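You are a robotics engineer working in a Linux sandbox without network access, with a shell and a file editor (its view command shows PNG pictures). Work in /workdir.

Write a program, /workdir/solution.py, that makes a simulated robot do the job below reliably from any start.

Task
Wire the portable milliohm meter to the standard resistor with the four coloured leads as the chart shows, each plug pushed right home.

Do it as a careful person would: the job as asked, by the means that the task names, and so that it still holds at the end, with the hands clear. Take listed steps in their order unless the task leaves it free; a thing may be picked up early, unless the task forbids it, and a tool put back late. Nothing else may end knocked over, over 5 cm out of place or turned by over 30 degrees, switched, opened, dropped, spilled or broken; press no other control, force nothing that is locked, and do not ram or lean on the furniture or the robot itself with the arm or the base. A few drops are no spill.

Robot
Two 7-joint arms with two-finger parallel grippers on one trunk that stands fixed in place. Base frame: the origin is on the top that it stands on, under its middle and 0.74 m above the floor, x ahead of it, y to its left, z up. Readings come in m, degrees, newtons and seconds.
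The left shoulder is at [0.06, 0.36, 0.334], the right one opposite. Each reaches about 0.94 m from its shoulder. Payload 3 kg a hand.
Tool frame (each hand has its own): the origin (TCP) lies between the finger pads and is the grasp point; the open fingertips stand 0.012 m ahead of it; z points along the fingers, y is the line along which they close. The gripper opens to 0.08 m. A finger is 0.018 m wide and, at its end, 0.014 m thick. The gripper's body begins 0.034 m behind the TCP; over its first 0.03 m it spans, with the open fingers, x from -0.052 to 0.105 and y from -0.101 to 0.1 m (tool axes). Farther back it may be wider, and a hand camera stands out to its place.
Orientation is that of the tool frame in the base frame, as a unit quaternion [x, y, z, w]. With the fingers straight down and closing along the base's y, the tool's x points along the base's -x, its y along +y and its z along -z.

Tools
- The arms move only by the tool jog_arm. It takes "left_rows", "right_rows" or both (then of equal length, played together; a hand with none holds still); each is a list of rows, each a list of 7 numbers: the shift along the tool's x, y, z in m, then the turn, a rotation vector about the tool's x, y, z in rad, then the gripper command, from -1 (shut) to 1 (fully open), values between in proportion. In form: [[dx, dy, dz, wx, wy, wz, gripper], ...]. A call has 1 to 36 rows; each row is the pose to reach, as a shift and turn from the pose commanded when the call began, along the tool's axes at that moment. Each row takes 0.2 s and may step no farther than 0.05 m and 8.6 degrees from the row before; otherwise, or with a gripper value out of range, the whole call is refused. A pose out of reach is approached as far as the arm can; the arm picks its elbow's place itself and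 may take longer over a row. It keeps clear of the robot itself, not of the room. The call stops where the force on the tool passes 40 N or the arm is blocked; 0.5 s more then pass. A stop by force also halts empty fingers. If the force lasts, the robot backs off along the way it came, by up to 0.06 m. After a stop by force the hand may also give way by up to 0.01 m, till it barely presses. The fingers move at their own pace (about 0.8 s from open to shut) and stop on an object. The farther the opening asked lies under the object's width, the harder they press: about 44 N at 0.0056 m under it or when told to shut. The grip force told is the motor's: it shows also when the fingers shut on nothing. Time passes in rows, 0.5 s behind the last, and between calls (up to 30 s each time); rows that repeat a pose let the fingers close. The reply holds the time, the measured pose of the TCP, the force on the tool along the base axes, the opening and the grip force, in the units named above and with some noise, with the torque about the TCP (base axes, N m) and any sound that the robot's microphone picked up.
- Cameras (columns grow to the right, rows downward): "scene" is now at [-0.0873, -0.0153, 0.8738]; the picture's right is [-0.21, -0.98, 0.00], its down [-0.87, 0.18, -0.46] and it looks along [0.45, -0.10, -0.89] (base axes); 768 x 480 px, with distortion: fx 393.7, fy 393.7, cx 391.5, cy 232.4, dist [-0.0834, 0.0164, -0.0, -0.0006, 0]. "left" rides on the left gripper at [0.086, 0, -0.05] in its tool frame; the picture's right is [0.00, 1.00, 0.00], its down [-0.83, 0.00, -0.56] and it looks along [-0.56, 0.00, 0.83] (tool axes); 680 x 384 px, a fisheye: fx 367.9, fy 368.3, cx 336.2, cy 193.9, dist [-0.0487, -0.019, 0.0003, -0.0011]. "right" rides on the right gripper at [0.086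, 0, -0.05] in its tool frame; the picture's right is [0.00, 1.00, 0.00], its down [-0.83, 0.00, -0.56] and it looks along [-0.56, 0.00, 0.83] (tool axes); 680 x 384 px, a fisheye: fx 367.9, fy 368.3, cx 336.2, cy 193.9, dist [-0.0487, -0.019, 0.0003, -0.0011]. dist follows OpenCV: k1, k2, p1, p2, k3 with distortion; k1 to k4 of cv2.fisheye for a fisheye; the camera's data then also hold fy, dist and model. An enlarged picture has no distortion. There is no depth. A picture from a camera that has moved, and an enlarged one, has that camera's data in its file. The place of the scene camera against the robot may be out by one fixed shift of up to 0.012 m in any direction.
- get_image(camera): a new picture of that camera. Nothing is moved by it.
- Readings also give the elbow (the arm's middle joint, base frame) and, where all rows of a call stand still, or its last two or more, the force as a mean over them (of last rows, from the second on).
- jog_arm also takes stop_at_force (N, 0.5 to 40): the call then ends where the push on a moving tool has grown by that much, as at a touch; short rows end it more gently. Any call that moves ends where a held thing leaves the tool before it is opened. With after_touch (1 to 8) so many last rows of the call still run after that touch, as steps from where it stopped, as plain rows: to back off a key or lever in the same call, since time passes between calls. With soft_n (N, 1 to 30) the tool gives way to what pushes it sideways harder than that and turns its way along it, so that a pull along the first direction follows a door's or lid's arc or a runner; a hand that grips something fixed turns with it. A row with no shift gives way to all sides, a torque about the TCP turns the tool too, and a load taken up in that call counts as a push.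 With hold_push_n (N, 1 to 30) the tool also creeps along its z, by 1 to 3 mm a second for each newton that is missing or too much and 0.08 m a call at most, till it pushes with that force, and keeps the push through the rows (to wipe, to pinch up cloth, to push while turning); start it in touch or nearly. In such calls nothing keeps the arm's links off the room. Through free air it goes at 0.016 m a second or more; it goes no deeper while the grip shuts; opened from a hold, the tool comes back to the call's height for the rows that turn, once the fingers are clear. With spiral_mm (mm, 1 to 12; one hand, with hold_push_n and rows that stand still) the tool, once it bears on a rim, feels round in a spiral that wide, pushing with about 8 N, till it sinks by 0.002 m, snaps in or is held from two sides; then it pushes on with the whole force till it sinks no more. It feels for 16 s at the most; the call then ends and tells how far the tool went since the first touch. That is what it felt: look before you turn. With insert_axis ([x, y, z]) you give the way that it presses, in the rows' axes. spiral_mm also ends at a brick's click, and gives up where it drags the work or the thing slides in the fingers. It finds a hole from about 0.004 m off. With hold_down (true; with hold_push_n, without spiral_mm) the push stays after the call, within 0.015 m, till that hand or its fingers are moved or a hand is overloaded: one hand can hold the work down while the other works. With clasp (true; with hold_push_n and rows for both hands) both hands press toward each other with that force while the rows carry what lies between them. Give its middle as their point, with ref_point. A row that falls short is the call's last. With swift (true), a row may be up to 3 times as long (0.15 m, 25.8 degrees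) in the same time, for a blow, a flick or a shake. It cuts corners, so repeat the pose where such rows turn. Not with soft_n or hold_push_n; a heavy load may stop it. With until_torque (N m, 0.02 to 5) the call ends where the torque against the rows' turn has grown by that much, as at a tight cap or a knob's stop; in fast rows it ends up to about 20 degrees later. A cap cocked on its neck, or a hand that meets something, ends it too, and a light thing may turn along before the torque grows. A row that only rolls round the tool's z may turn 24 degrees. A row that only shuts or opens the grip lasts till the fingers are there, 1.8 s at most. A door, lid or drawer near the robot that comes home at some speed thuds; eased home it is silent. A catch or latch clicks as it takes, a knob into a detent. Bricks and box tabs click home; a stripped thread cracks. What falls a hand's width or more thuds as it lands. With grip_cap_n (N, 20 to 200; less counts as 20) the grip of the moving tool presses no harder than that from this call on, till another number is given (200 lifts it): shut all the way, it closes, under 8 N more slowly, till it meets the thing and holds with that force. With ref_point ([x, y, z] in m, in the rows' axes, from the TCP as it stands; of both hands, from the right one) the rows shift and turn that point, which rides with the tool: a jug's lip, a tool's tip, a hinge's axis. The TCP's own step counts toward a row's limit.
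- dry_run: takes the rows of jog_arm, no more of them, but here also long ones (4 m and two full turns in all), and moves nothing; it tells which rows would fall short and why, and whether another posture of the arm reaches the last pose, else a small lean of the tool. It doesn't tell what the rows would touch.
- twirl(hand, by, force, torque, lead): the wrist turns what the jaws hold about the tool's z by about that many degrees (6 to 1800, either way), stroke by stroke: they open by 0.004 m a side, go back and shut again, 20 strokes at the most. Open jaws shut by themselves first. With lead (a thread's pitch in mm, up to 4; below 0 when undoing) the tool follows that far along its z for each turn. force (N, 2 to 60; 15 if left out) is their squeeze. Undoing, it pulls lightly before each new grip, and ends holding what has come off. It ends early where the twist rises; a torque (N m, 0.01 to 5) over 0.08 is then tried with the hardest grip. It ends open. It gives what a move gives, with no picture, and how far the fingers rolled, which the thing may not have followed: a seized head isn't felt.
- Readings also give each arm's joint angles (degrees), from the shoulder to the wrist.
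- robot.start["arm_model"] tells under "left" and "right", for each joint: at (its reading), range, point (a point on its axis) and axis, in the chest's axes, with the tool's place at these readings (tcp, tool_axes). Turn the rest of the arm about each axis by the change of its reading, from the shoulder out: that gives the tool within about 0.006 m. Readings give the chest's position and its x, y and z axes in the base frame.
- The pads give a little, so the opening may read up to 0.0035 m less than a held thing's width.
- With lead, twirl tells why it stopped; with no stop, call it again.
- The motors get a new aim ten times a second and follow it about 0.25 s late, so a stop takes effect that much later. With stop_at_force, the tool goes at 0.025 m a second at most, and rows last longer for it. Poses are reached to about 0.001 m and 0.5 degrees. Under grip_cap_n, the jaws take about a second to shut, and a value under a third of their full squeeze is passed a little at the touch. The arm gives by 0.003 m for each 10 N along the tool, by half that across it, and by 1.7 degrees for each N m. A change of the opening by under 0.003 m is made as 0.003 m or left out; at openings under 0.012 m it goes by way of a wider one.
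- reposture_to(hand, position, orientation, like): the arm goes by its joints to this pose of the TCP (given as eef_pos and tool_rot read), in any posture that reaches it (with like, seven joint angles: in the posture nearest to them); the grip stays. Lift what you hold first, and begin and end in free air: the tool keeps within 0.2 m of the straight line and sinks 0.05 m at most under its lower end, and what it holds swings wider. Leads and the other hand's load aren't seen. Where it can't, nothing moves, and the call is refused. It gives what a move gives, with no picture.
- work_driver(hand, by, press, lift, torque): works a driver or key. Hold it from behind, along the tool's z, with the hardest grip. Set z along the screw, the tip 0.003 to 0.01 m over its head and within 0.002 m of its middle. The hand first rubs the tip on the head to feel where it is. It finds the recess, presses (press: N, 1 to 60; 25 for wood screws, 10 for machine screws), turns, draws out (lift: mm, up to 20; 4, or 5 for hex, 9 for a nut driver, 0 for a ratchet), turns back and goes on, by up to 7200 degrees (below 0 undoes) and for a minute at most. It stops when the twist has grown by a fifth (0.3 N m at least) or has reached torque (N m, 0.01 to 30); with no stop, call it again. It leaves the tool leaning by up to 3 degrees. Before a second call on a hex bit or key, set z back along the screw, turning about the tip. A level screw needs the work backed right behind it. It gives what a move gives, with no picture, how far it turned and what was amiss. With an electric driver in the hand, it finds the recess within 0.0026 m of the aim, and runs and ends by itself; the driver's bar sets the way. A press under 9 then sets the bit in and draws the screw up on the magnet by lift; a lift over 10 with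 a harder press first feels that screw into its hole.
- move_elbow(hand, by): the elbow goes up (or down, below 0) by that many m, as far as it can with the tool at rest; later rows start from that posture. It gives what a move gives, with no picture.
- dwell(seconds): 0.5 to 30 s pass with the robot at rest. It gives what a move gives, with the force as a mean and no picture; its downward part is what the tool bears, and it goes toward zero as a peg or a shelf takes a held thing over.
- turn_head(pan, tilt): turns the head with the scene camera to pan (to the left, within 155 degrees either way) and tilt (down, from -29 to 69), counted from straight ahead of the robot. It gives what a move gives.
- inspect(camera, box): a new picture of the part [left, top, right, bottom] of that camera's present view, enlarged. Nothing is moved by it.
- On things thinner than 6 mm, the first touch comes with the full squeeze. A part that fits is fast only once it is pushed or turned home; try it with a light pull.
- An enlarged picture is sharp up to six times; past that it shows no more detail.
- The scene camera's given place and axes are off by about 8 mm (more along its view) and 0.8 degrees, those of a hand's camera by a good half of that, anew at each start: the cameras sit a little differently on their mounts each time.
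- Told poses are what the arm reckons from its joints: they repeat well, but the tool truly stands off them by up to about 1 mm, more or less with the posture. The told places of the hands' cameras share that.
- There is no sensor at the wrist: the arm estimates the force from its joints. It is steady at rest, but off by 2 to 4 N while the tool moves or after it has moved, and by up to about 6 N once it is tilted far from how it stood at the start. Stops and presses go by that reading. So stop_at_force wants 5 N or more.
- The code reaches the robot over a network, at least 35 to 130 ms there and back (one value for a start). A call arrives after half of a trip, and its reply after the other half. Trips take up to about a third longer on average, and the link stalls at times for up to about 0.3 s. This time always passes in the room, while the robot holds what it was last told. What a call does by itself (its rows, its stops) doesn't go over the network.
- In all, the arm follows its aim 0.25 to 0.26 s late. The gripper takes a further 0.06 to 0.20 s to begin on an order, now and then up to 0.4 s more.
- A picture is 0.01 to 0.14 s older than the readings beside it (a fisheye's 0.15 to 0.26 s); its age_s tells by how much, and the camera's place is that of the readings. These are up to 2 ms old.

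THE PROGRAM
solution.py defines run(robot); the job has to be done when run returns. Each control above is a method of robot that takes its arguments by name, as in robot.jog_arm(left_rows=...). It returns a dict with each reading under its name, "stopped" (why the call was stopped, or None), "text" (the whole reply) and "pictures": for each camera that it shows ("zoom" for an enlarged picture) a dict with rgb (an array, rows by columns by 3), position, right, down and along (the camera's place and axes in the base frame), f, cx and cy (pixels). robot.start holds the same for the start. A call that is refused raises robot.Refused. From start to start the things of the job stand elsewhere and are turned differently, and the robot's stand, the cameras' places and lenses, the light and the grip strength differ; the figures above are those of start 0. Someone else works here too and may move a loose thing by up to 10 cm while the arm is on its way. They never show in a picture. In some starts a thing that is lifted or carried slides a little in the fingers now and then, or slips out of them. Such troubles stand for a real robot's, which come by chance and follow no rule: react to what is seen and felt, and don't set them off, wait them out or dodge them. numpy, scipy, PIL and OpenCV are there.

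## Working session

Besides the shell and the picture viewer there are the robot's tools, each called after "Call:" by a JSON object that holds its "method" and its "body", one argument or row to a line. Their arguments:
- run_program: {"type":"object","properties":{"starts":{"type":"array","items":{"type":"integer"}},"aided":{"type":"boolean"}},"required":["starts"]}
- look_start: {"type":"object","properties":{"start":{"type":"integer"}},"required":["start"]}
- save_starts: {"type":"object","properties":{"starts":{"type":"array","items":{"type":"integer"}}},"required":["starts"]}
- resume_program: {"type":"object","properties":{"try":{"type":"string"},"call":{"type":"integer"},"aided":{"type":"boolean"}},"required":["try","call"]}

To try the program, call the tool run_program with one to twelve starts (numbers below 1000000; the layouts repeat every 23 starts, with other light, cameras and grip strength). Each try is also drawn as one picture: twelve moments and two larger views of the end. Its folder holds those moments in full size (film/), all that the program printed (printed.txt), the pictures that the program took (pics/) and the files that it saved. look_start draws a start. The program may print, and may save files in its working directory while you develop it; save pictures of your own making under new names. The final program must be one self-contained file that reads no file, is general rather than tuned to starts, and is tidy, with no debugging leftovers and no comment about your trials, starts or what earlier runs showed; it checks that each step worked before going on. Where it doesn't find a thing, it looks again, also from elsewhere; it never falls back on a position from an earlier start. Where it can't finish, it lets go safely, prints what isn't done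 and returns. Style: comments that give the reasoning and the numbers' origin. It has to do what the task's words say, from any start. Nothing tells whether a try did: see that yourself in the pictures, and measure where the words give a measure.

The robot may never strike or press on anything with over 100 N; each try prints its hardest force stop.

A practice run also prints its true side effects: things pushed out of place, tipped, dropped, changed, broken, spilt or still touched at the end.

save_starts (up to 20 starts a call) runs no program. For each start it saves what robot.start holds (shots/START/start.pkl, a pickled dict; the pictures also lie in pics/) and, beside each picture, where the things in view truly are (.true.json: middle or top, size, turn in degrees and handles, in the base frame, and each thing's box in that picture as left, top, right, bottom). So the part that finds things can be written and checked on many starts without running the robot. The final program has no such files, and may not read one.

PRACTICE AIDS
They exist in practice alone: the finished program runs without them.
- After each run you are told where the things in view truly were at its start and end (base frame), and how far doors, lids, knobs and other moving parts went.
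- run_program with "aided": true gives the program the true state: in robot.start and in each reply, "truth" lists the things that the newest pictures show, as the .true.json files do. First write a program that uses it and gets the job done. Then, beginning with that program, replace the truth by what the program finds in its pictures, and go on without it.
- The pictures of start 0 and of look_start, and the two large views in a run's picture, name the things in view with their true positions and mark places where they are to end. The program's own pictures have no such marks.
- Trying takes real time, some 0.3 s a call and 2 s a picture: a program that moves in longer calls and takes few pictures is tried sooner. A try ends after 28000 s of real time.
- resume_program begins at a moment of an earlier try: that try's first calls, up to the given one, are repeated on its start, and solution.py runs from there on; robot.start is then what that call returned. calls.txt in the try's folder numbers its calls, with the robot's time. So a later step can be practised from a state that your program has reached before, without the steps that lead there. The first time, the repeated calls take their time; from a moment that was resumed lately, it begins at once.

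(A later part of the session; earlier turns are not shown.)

View /tmp/m3.png

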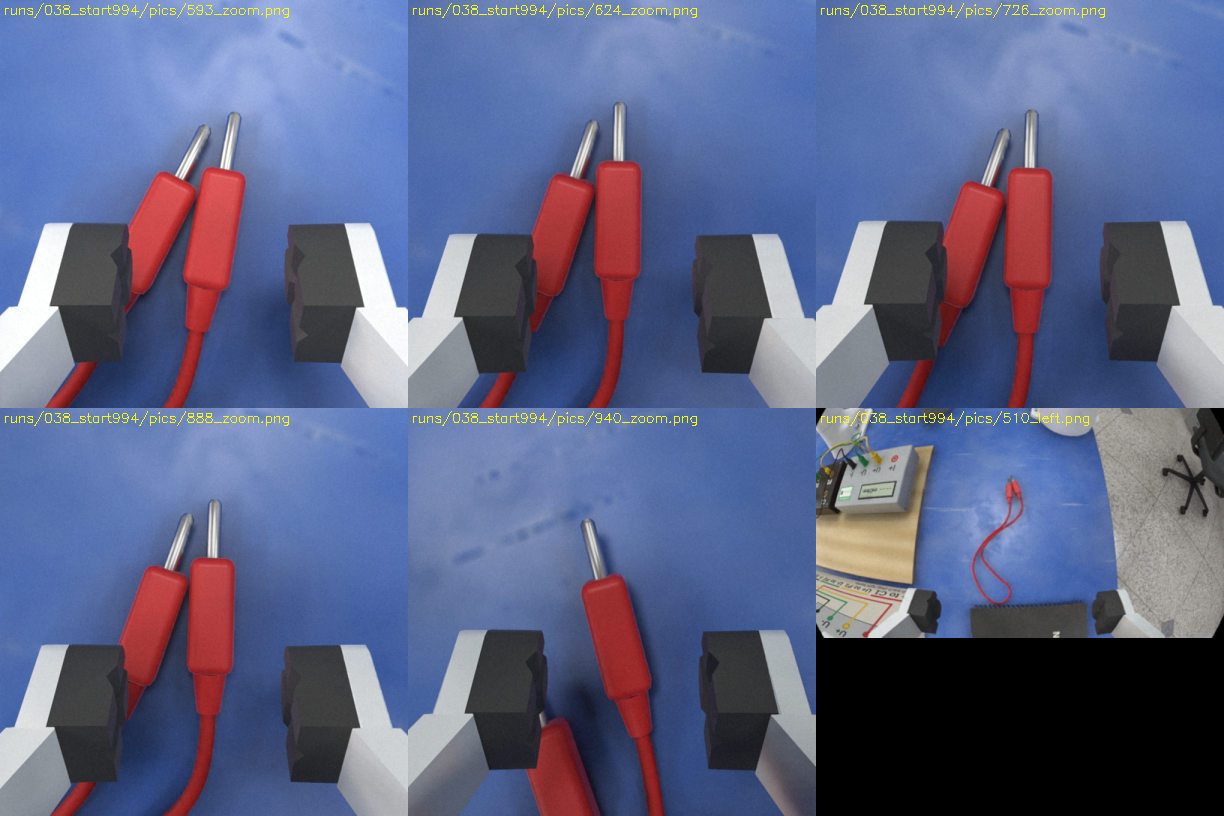

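Call:
{"method": "run_program", "body": {
  "starts": [999,1000,1001,1002,1003,1004,1005,1006,1007,1009,1011,1031]
}}

```text
start 999: the program ran to its end; ended at 1085 s after 675 calls; force stops 0; side effects: none; picture: runs/039_start999/film.png
truly, at the start (base frame, m): yellow test lead middle [0.4, 0.477, 0.003]; yellow banana plug middle [0.249, 0.51, 0.006], turned -82.0 degrees; yellow banana plug middle [0.254, 0.47, 0.006], turned -82.0 degrees; red test lead middle [0.42, 0.357, 0.003]; red banana plug middle [0.28, 0.358, 0.006], turned -60.0 degrees; red banana plug middle [0.3, 0.323, 0.006], turned -60.0 degrees; black test lead middle [0.339, -0.354, 0.003]; black banana plug middle [0.202, -0.427, 0.006], turned -54.0 degrees; black banana plug middle [0.226, -0.46, 0.006], turned -54.0 degrees; green test lead middle [0.264, -0.486, 0.003]; green banana plug middle [0.108, -0.485, 0.006], turned -62.0 degrees; green banana plug middle [0.127, -0.52, 0.006], turned -62.0 degrees; wiring chart middle [0.589, 0.0, 0.133], turned -90.0 degrees; portable milliohm meter middle [0.267, 0.05, 0.04], turned -90.0 degrees; notebook middle [0.585, 0.405, 0.007], turned 2.0 degrees; steel tube section middle [0.66, -0.9, 0.078], turned -90.0 degrees
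truly, at the end (base frame, m): yellow test lead middle [0.173, -0.042, 0.081]; yellow banana plug middle [0.232, 0.072, 0.075], turned 94.0 degrees; yellow banana plug middle [0.239, -0.12, 0.075], turned -92.0 degrees; red test lead middle [0.194, -0.018, 0.113]; red banana plug middle [0.298, -0.12, 0.076], turned -91.0 degrees; red banana plug middle [0.232, 0.117, 0.075], turned 91.0 degrees; black test lead middle [0.195, -0.121, 0.084]; black banana plug middle [0.232, -0.018, 0.075], turned 93.0 degrees; black banana plug middle [0.297, -0.2, 0.075], turned 88.0 degrees; green test lead middle [0.171, -0.122, 0.083]; green banana plug middle [0.232, 0.027, 0.075], turned -88.0 degrees; green banana plug middle [0.239, -0.2, 0.075], turned 2.0 degrees
truly, parts that move: tumble drum turns from 0 (shut) to 360 (open) degrees: 0 at the start, 0 to 0 on the way, 0 at the end; drum hatch turns from 0 (shut) to 110 (open) degrees: 0 at the start, 0 to 0 on the way, 0 at the end
Setback: the fingers did not close on the yellow lead alone

start 1000: the program ran to its end; ended at 923 s after 582 calls; force stops 0; side effects: none; picture: runs/039_start1000/film.png
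truly, at the start (base frame, m): yellow test lead middle [0.352, 0.515, 0.003]; yellow banana plug middle [0.203, 0.472, 0.006], turned -66.0 degrees; yellow banana plug middle [0.22, 0.435, 0.006], turned -66.0 degrees; red test lead middle [0.47, 0.357, 0.003]; red banana plug middle [0.334, 0.362, 0.006], turned -85.0 degrees; red banana plug middle [0.338, 0.323, 0.006], turned -85.0 degrees; black test lead middle [0.276, -0.516, 0.003]; green test lead middle [0.398, -0.553, 0.003]; green banana plug middle [0.242, -0.551, 0.006], turned -85.0 degrees; green banana plug middle [0.251, -0.595, 0.006], turned -87.0 degrees; wiring chart middle [0.639, 0.0, 0.133], turned -90.0 degrees; notebook middle [0.635, 0.405, 0.007], turned 2.0 degrees; portable milliohm meter middle [0.317, 0.05, 0.04], turned -90.0 degrees; standard resistor middle [0.317, -0.16, 0.04], turned -90.0 degrees; four-wire kit board middle [0.372, -0.04, 0.006], turned -90.0 degrees; tumble drum middle [0.95, -0.371, 0.231], turned to 0.0 degrees (shut 0.0, open 360.0)
truly, at the end (base frame, m): yellow test lead middle [0.217, -0.031, 0.082]; yellow banana plug middle [0.282, 0.072, 0.075], turned 94.0 degrees; yellow banana plug middle [0.289, -0.12, 0.075], turned -92.0 degrees; red test lead middle [0.253, -0.012, 0.102]; red banana plug middle [0.282, 0.117, 0.075], turned 91.0 degrees; red banana plug middle [0.348, -0.12, 0.075], turned 179.0 degrees; black test lead middle [0.245, -0.118, 0.083]; black banana plug middle [0.282, -0.018, 0.075], turned 92.0 degrees; black banana plug middle [0.347, -0.2, 0.075], turned 88.0 degrees; green test lead middle [0.281, -0.11, 0.098]; green banana plug middle [0.289, -0.2, 0.075], turned 91.0 degrees; green banana plug middle [0.282, 0.027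, 0.075], turned -176.0 degrees
truly, parts that move: tumble drum turns from 0 (shut) to 360 (open) degrees: 0 at the start, 0 to 0 on the way, 0 at the end

start 1001: the program ran to its end; ended at 879 s after 575 calls; force stops 0; side effects: none; picture: runs/039_start1001/film.png
truly, at the start (base frame, m): yellow test lead middle [0.518, 0.535, 0.003]; yellow banana plug middle [0.37, 0.488, 0.006], turned -65.0 degrees; yellow banana plug middle [0.387, 0.452, 0.006], turned -65.0 degrees; red test lead middle [0.335, 0.287, 0.003]; red banana plug middle [0.205, 0.371, 0.006], turned -115.0 degrees; red banana plug middle [0.187, 0.335, 0.006], turned -115.0 degrees; black test lead middle [0.328, -0.474, 0.003]; black banana plug middle [0.174, -0.456, 0.006], turned -89.0 degrees; black banana plug middle [0.175, -0.496, 0.006], turned -89.0 degrees; green test lead middle [0.315, -0.589, 0.003]; green banana plug middle [0.171, -0.532, 0.006], turned -104.0 degrees; green banana plug middle [0.162, -0.571, 0.006], turned -104.0 degrees; wiring chart middle [0.639, 0.0, 0.133], turned -90.0 degrees; notebook middle [0.635, 0.405, 0.007], turned 2.0 degrees; portable milliohm meter middle [0.317, 0.05, 0.04], turned -90.0 degrees
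truly, at the end (base frame, m): yellow test lead middle [0.212, -0.029, 0.089]; yellow banana plug middle [0.282, 0.073, 0.075], turned 94.0 degrees; yellow banana plug middle [0.289, -0.12, 0.075], turned 178.0 degrees; red test lead middle [0.247, -0.022, 0.122]; red banana plug middle [0.282, 0.117, 0.075], turned 91.0 degrees; red banana plug middle [0.347, -0.12, 0.075], turned -90.0 degrees; black test lead middle [0.248, -0.112, 0.09]; black banana plug middle [0.347, -0.2, 0.075], turned 89.0 degrees; black banana plug middle [0.282, -0.017, 0.075], turned -179.0 degrees; green test lead middle [0.215, -0.085, 0.088]; green banana plug middle [0.289, -0.2, 0.075], turned 87.0 degrees; green banana plug middle [0.282, 0.028, 0.075], turned 91.0 degrees

start 1002: the program ran to its end; ended at 853 s after 529 calls; force stops 0; side effects: none; picture: runs/039_start1002/film.png
truly, at the start (base frame, m): yellow test lead middle [0.324, 0.391, 0.003]; yellow banana plug middle [0.168, 0.401, 0.006], turned -117.0 degrees; red test lead middle [0.45, 0.352, 0.003]; red banana plug middle [0.315, 0.364, 0.006], turned -112.0 degrees; red banana plug middle [0.3, 0.326, 0.006], turned -112.0 degrees; black test lead middle [0.492, -0.541, 0.003]; black banana plug middle [0.372, -0.436, 0.006], turned -125.0 degrees; black banana plug middle [0.357, -0.474, 0.006], turned -120.0 degrees; green test lead middle [0.463, -0.564, 0.004]; green banana plug middle [0.315, -0.516, 0.006], turned -102.0 degrees; green banana plug middle [0.309, -0.555, 0.006], turned -102.0 degrees; wiring chart middle [0.642, 0.058, 0.133], turned -89.0 degrees; notebook middle [0.635, 0.405, 0.007], turned 2.0 degrees; tumble drum middle [0.95, -0.371, 0.231],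 turned to 0.0 degrees (shut 0.0, open 360.0); drum hatch middle [0.948, -0.251, 0.06], turned to 0.0 degrees (shut 0.0, open 110.0); portable milliohm meter middle [0.317, 0.05, 0.04], turned -90.0 degrees
truly, at the end (base frame, m): yellow test lead middle [0.218, -0.024, 0.085]; yellow banana plug middle [0.282, 0.072, 0.075], turned 92.0 degrees; yellow banana plug middle [0.289, -0.12, 0.075], turned -91.0 degrees; red test lead middle [0.263, -0.021, 0.127]; red banana plug middle [0.348, -0.12, 0.075], turned -90.0 degrees; red banana plug middle [0.282, 0.117, 0.075], turned 91.0 degrees; black test lead middle [0.252, -0.111, 0.088]; black banana plug middle [0.347, -0.2, 0.075], turned 88.0 degrees; black banana plug middle [0.282, -0.018, 0.075], turned 91.0 degrees; green test lead middle [0.231, -0.081, 0.075]; green banana plug middle [0.289, -0.2, 0.075], turned 85.0 degrees; green banana plug middle [0.282, 0.027, 0.075], turned -177.0 degrees
truly, parts that move: tumble drum turns from 0 (shut) to 360 (open) degrees: 0 at the start, 0 to 0 on the way, 0 at the end; drum hatch turns from 0 (shut) to 110 (open) degrees: 0 at the start, 0 to 0 on the way, 0 at the end

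start 1003: the program ran to its end; ended at 967 s after 614 calls; force stops 0; side effects: none; picture: runs/039_start1003/film.png
truly, at the start (base frame, m): yellow test lead middle [0.491, 0.455, 0.003]; yellow banana plug middle [0.372, 0.468, 0.006], turned -75.0 degrees; yellow banana plug middle [0.382, 0.43, 0.006], turned -75.0 degrees; red test lead middle [0.326, 0.352, 0.003]; red banana plug middle [0.172, 0.368, 0.006], turned -88.0 degrees; red banana plug middle [0.173, 0.328, 0.006], turned -88.0 degrees; black test lead middle [0.493, -0.408, 0.003]; black banana plug middle [0.339, -0.425, 0.006], turned -76.0 degrees; black banana plug middle [0.348, -0.464, 0.006], turned -76.0 degrees; green test lead middle [0.364, -0.351, 0.003]; green banana plug middle [0.231, -0.431, 0.006], turned -52.0 degrees; green banana plug middle [0.256, -0.462, 0.006], turned -52.0 degrees; standard resistor middle [0.317, -0.16, 0.04], turned -90.0 degrees; wiring chart middle [0.639, 0.0, 0.133], turned -90.0 degrees; portable milliohm meter middle [0.317, 0.05, 0.04], turned -90.0 degrees; notebook middle [0.635, 0.405, 0.007], turned 2.0 degrees
truly, at the end (base frame, m): yellow test lead middle [0.232, -0.055, 0.07]; yellow banana plug middle [0.282, 0.072, 0.075], turned 93.0 degrees; yellow banana plug middle [0.289, -0.12, 0.075], turned -90.0 degrees; red test lead middle [0.266, -0.016, 0.113]; red banana plug middle [0.347, -0.12, 0.075], turned -90.0 degrees; red banana plug middle [0.282, 0.117, 0.075], turned 92.0 degrees; black test lead middle [0.314, -0.134, 0.091]; black banana plug middle [0.347, -0.2, 0.075], turned 91.0 degrees; black banana plug middle [0.282, -0.017, 0.075], turned -179.0 degrees; green test lead middle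 [0.234, -0.081, 0.083]; green banana plug middle [0.289, -0.2, 0.075], turned 84.0 degrees; green banana plug middle [0.282, 0.028, 0.075], turned -87.0 degrees
truly, parts that move: tumble drum turns from 0 (shut) to 360 (open) degrees: 0 at the start, 0 to 0 on the way, 0 at the end

start 1004: the program ran to its end; ended at 886 s after 550 calls; force stops 0; side effects: none; picture: runs/039_start1004/film.png
truly, at the start (base frame, m): yellow test lead middle [0.433, 0.459, 0.003]; yellow banana plug middle [0.279, 0.468, 0.006], turned -86.0 degrees; yellow banana plug middle [0.281, 0.428, 0.006], turned -86.0 degrees; red test lead middle [0.329, 0.341, 0.003]; red banana plug middle [0.175, 0.321, 0.006], turned -75.0 degrees; red banana plug middle [0.185, 0.283, 0.006], turned -75.0 degrees; black test lead middle [0.367, -0.593, 0.003]; black banana plug middle [0.255, -0.488, 0.006], turned -128.0 degrees; black banana plug middle [0.229, -0.52, 0.006], turned -122.0 degrees; green test lead middle [0.343, -0.663, 0.003]; green banana plug middle [0.205, -0.592, 0.006], turned -112.0 degrees; green banana plug middle [0.193, -0.63, 0.006], turned -106.0 degrees; wiring chart middle [0.645, -0.026, 0.133], turned -90.0 degrees; standard resistor middle [0.317, -0.21, 0.04], turned -90.0 degrees; notebook middle [0.635, 0.355, 0.007], turned 2.0 degrees; four-wire kit board middle [0.372, -0.09, 0.006], turned -90.0 degrees
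truly, at the end (base frame, m): yellow test lead middle [0.22, -0.08, 0.078]; yellow banana plug middle [0.282, 0.022, 0.075], turned 94.0 degrees; yellow banana plug middle [0.289, -0.17, 0.075], turned 177.0 degrees; red test lead middle [0.263, -0.072, 0.117]; red banana plug middle [0.347, -0.17, 0.075], turned -90.0 degrees; red banana plug middle [0.282, 0.067, 0.075], turned 91.0 degrees; black test lead middle [0.244, -0.158, 0.099]; black banana plug middle [0.282, -0.068, 0.075], turned -89.0 degrees; black banana plug middle [0.347, -0.25, 0.075], turned 88.0 degrees; green test lead middle [0.234, -0.131, 0.082]; green banana plug middle [0.289, -0.25, 0.075], turned 86.0 degrees; green banana plug middle [0.282, -0.023, 0.075], turned -86.0 degrees

start 1005: the program ran to its end; ended at 992 s after 655 calls; force stops 0; side effects: none; picture: runs/039_start1005/film.png
truly, at the start (base frame, m): yellow test lead middle [0.301, 0.308, 0.003]; yellow banana plug middle [0.154, 0.257, 0.006], turned -63.0 degrees; yellow banana plug middle [0.173, 0.221, 0.006], turned -63.0 degrees; red test lead middle [0.489, 0.257, 0.003]; red banana plug middle [0.376, 0.275, 0.006], turned -98.0 degrees; red banana plug middle [0.37, 0.235, 0.006], turned -98.0 degrees; black test lead middle [0.273, -0.601, 0.003]; black banana plug middle [0.139, -0.53, 0.006], turned -118.0 degrees; black banana plug middle [0.12, -0.565, 0.006], turned -118.0 degrees; green test lead middle [0.372, -0.681, 0.003]; green banana plug middle [0.226, -0.629, 0.006], turned -102.0 degrees; green banana plug middle [0.218, -0.668, 0.006], turned -102.0 degrees; wiring chart middle [0.639, -0.1, 0.133], turned -90.0 degrees; portable milliohm meter middle [0.317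, -0.05, 0.04], turned -90.0 degrees; standard resistor middle [0.317, -0.26, 0.04], turned -90.0 degrees; four-wire kit board middle [0.372, -0.14, 0.006], turned -90.0 degrees
truly, at the end (base frame, m): yellow test lead middle [0.228, -0.136, 0.083]; yellow banana plug middle [0.289, -0.22, 0.075], turned -94.0 degrees; yellow banana plug middle [0.282, -0.028, 0.075], turned 94.0 degrees; red test lead middle [0.253, -0.118, 0.09]; red banana plug middle [0.282, 0.017, 0.075], turned 90.0 degrees; red banana plug middle [0.347, -0.221, 0.075], turned -91.0 degrees; black test lead middle [0.238, -0.209, 0.079]; black banana plug middle [0.347, -0.3, 0.075], turned 87.0 degrees; black banana plug middle [0.282, -0.118, 0.075], turned 179.0 degrees; green test lead middle [0.21, -0.187, 0.078]; green banana plug middle [0.289, -0.3, 0.075], turned 86.0 degrees; green banana plug middle [0.282, -0.073, 0.075], turned -179.0 degrees
Setback: the left arm stopped in row 5 (left hand): the held thing left the tool; the commanded pose is now the measured one

start 1006: the program ran to its end; ended at 871 s after 546 calls; force stops 0; side effects: none; picture: runs/039_start1006/film.png
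truly, at the start (base frame, m): yellow test lead middle [0.446, 0.401, 0.003]; yellow banana plug middle [0.326, 0.5, 0.006], turned -122.0 degrees; yellow banana plug middle [0.305, 0.466, 0.006], turned -122.0 degrees; red test lead middle [0.366, 0.349, 0.003]; red banana plug middle [0.227, 0.417, 0.006], turned -109.0 degrees; red banana plug middle [0.214, 0.38, 0.006], turned -109.0 degrees; black test lead middle [0.358, -0.407, 0.003]; black banana plug middle [0.203, -0.414, 0.006], turned -80.0 degrees; black banana plug middle [0.21, -0.454, 0.006], turned -80.0 degrees; green test lead middle [0.503, -0.495, 0.003]; green banana plug middle [0.365, -0.564, 0.006], turned -56.0 degrees; green banana plug middle [0.387, -0.597, 0.006], turned -56.0 degrees; standard resistor middle [0.317, -0.16, 0.04], turned -90.0 degrees; wiring chart middle [0.639, 0.0, 0.133], turned -90.0 degrees; portable milliohm meter middle [0.317, 0.05, 0.04], turned -90.0 degrees; notebook middle [0.635, 0.405, 0.007], turned 2.0 degrees
truly, at the end (base frame, m): yellow test lead middle [0.233, -0.046, 0.094]; yellow banana plug middle [0.289, -0.12, 0.075], turned -92.0 degrees; yellow banana plug middle [0.282, 0.072, 0.075], turned 94.0 degrees; red test lead middle [0.306, 0.023, 0.089]; red banana plug middle [0.347, -0.121, 0.075], turned 90.0 degrees; red banana plug middle [0.282, 0.117, 0.075], turned 89.0 degrees; black test lead middle [0.242, -0.113, 0.106]; black banana plug middle [0.347, -0.2, 0.075], turned 90.0 degrees; black banana plug middle [0.282, -0.018, 0.075], turned 90.0 degrees; green test lead middle [0.24, -0.075, 0.068]; green banana plug middle [0.282, 0.027, 0.075], turned -87.0 degrees; green banana plug middle [0.289, -0.2, 0.075], turned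 85.0 degrees

start 1007: the program ran to its end; ended at 895 s after 567 calls; force stops 0; side effects: none; picture: runs/039_start1007/film.png
truly, at the start (base frame, m): yellow test lead middle [0.379, 0.437, 0.003]; yellow banana plug middle [0.249, 0.508, 0.006], turned -125.0 degrees; yellow banana plug middle [0.227, 0.475, 0.006], turned -125.0 degrees; red test lead middle [0.483, 0.347, 0.003]; red banana plug middle [0.361, 0.378, 0.006], turned -110.0 degrees; red banana plug middle [0.347, 0.341, 0.006], turned -110.0 degrees; black test lead middle [0.473, -0.43, 0.003]; black banana plug middle [0.319, -0.447, 0.006], turned -76.0 degrees; black banana plug middle [0.329, -0.486, 0.006], turned -76.0 degrees; green test lead middle [0.504, -0.52, 0.003]; green banana plug middle [0.349, -0.53, 0.006], turned -79.0 degrees; green banana plug middle [0.357, -0.569, 0.006], turned -79.0 degrees; notebook middle [0.635, 0.405, 0.007], turned 2.0 degrees; wiring chart middle [0.642, 0.005, 0.133], turned -91.0 degrees; tumble drum middle [0.95, -0.371, 0.231], turned to 0.0 degrees (shut 0.0, open 360.0); standard resistor middle [0.317, -0.16, 0.04], turned -90.0 degrees
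truly, at the end (base frame, m): yellow test lead middle [0.226, -0.032, 0.079]; yellow banana plug middle [0.289, -0.12, 0.075], turned -90.0 degrees; yellow banana plug middle [0.282, 0.072, 0.075], turned 93.0 degrees; red test lead middle [0.265, -0.006, 0.109]; red banana plug middle [0.282, 0.117, 0.075], turned 90.0 degrees; red banana plug middle [0.347, -0.12, 0.075], turned -90.0 degrees; black test lead middle [0.247, -0.108, 0.093]; black banana plug middle [0.282, -0.017, 0.075], turned 1.0 degrees; black banana plug middle [0.347, -0.2, 0.075], turned 89.0 degrees; green test lead middle [0.235, -0.085, 0.083]; green banana plug middle [0.289, -0.2, 0.075], turned 84.0 degrees; green banana plug middle [0.282, 0.027, 0.075], turned -86.0 degrees
truly, parts that move: tumble drum turns from 0 (shut) to 360 (open) degrees: 0 at the start, 0 to 0 on the way, 0 at the end
Setback: the left arm stopped in row 5 (left hand): the held thing left the tool; the commanded pose is now the measured one

start 1009: the program ran to its end; ended at 968 s after 641 calls; force stops 0; side effects: none; picture: runs/039_start1009/film.png
truly, at the start (base frame, m): yellow test lead middle [0.447, 0.573, 0.0]; yellow banana plug middle [0.304, 0.514, 0.006], turned -60.0 degrees; yellow banana plug middle [0.324, 0.48, 0.006], turned -60.0 degrees; red test lead middle [0.386, 0.317, 0.003]; red banana plug middle [0.254, 0.398, 0.006], turned -114.0 degrees; red banana plug middle [0.237, 0.362, 0.006], turned -114.0 degrees; black test lead middle [0.459, -0.443, 0.003]; black banana plug middle [0.308, -0.408, 0.006], turned -96.0 degrees; black banana plug middle [0.304, -0.448, 0.006], turned -96.0 degrees; green test lead middle [0.355, -0.485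, 0.003]; green banana plug middle [0.199, -0.471, 0.006], turned -77.0 degrees; green banana plug middle [0.208, -0.51, 0.006], turned -77.0 degrees; standard resistor middle [0.317, -0.16, 0.04], turned -90.0 degrees; notebook middle [0.635, 0.405, 0.007], turned 2.0 degrees; four-wire kit board middle [0.372, -0.04, 0.006], turned -90.0 degrees; wiring chart middle [0.639, 0.0, 0.133], turned -90.0 degrees
truly, at the end (base frame, m): yellow test lead middle [0.227, -0.034, 0.082]; yellow banana plug middle [0.289, -0.12, 0.075], turned -93.0 degrees; yellow banana plug middle [0.282, 0.072, 0.075], turned 96.0 degrees; red test lead middle [0.246, -0.022, 0.127]; red banana plug middle [0.282, 0.117, 0.075], turned 91.0 degrees; red banana plug middle [0.347, -0.12, 0.075], turned -90.0 degrees; black test lead middle [0.242, -0.132, 0.11]; black banana plug middle [0.282, -0.018, 0.075], turned 40.0 degrees; black banana plug middle [0.347, -0.2, 0.075], turned 88.0 degrees; green test lead middle [0.234, -0.081, 0.081]; green banana plug middle [0.289, -0.2, 0.075], turned 84.0 degrees; green banana plug middle [0.282, 0.027, 0.075], turned -89.0 degrees
Setback: the black plug did not find socket I-

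start 1011: the program ran to its end; ended at 854 s after 550 calls; force stops 0; side effects: none; picture: runs/039_start1011/film.png
truly, at the start (base frame, m): yellow test lead middle [0.46, 0.485, 0.004]; yellow banana plug middle [0.314, 0.495, 0.006], turned -86.0 degrees; yellow banana plug middle [0.317, 0.455, 0.006], turned -86.0 degrees; red test lead middle [0.398, 0.409, 0.003]; red banana plug middle [0.246, 0.379, 0.006], turned -72.0 degrees; red banana plug middle [0.259, 0.341, 0.006], turned -72.0 degrees; black test lead middle [0.494, -0.444, 0.003]; black banana plug middle [0.338, -0.417, 0.006], turned -91.0 degrees; black banana plug middle [0.343, -0.457, 0.006], turned -91.0 degrees; green test lead middle [0.536, -0.499, 0.003]; green banana plug middle [0.383, -0.513, 0.006], turned -77.0 degrees; green banana plug middle [0.39, -0.552, 0.006], turned -77.0 degrees; wiring chart middle [0.639, 0.0, 0.133], turned -90.0 degrees; portable milliohm meter middle [0.317, 0.05, 0.04], turned -90.0 degrees; tumble drum middle [0.95, -0.371, 0.231], turned to 0.0 degrees (shut 0.0, open 360.0); notebook middle [0.635, 0.405, 0.007], turned 2.0 degrees
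truly, at the end (base frame, m): yellow test lead middle [0.251, 0.005, 0.111]; yellow banana plug middle [0.289, -0.12, 0.075], turned 88.0 degrees; yellow banana plug middle [0.282, 0.072, 0.075], turned 92.0 degrees; red test lead middle [0.247, -0.023, 0.12]; red banana plug middle [0.282, 0.117, 0.075], turned 91.0 degrees; red banana plug middle [0.347, -0.12, 0.075], turned -90.0 degrees; black test lead middle [0.273, -0.141, 0.108]; black banana plug middle [0.347, -0.2, 0.075], turned -89.0 degrees; black banana plug middle [0.282, -0.018, 0.075], turned 90.0 degrees; green test lead middle [0.233, -0.081, 0.082]; green banana plug middle [0.289, -0.2, 0.075], turned 86.0 degrees; green banana plug middle [0.282, 0.027, 0.075], turned -87.0 degrees
truly, parts that move: tumble drum turns from 0 (shut) to 360 (open) degrees: 0 at the start, 0 to 0 on the way, 0 at the end; drum hatch turns from 0 (shut) to 110 (open) degrees: 0 at the start, 0 to 0 on the way, 0 at the end

start 1031: the program ran to its end; ended at 981 s after 607 calls; force stops 0; side effects: none; picture: runs/039_start1031/film.png
truly, at the start (base frame, m): yellow test lead middle [0.235, 0.134, 0.003]; yellow banana plug middle [0.111, 0.227, 0.006], turned -119.0 degrees; yellow banana plug middle [0.091, 0.192, 0.006], turned -119.0 degrees; red test lead middle [0.42, 0.209, 0.003]; red banana plug middle [0.312, 0.252, 0.006], turned -129.0 degrees; red banana plug middle [0.287, 0.221, 0.006], turned -128.0 degrees; black test lead middle [0.24, -0.647, 0.003]; black banana plug middle [0.107, -0.592, 0.006], turned -123.0 degrees; black banana plug middle [0.085, -0.626, 0.006], turned -123.0 degrees; green test lead middle [0.35, -0.762, 0.003]; green banana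 plug middle [0.227, -0.669, 0.006], turned -120.0 degrees; green banana plug middle [0.207, -0.704, 0.006], turned -120.0 degrees; wiring chart middle [0.589, -0.15, 0.133], turned -90.0 degrees; portable milliohm meter middle [0.267, -0.1, 0.04], turned -90.0 degrees; standard resistor middle [0.267, -0.31, 0.04], turned -90.0 degrees; four-wire kit board middle [0.322, -0.19, 0.006], turned -90.0 degrees
truly, at the end (base frame, m): yellow test lead middle [0.163, -0.181, 0.086]; yellow banana plug middle [0.232, -0.078, 0.075], turned 96.0 degrees; yellow banana plug middle [0.239, -0.27, 0.075], turned 178.0 degrees; red test lead middle [0.245, -0.127, 0.105]; red banana plug middle [0.232, -0.033, 0.075], turned 92.0 degrees; red banana plug middle [0.298, -0.271, 0.075], turned -91.0 degrees; black test lead middle [0.256, -0.262, 0.121]; black banana plug middle [0.297, -0.35, 0.075], turned 91.0 degrees; black banana plug middle [0.232, -0.168, 0.075], turned 91.0 degrees; green test lead middle [0.185, -0.232, 0.084]; green banana plug middle [0.239, -0.35, 0.075], turned 83.0 degrees; green banana plug middle [0.232, -0.123, 0.075], turned -87.0 degrees
truly, parts that move: tumble drum turns from 0 (shut) to 360 (open) degrees: 0 at the start, 0 to 0 on the way, 0 at the end
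```

```bash
cd /workdir; cmp solution.py /tmp/solution_038.py && echo same; ls runs/039_start999 | head; cat runs/039_start999/printed.txt | head -80; wc -l runs/039_start999/calls.txt; cat dev/picof.py
```

```text
same
calls.txt
film
film.png
pics
printed.txt
solution.py
Setback: the fingers did not close on the yellow lead alone
675 runs/039_start999/calls.txt
import sys,glob,os
run=sys.argv[1]
calls=[int(l.split()[0]) for l in open(run+'/calls.txt') if l.split()[-1] in('inspect','get_image')]
pics=sorted((f for f in glob.glob(run+'/pics/*.png') if not os.path.basename(f).startswith('000')),key=lambda f:int(os.path.basename(f).split('_')[0]))
print(len(calls),len(pics),file=sys.stderr)
m=dict(zip(calls,pics))
print(' '.join(m[int(k)] for k in sys.argv[2:] if int(k) in m))
```

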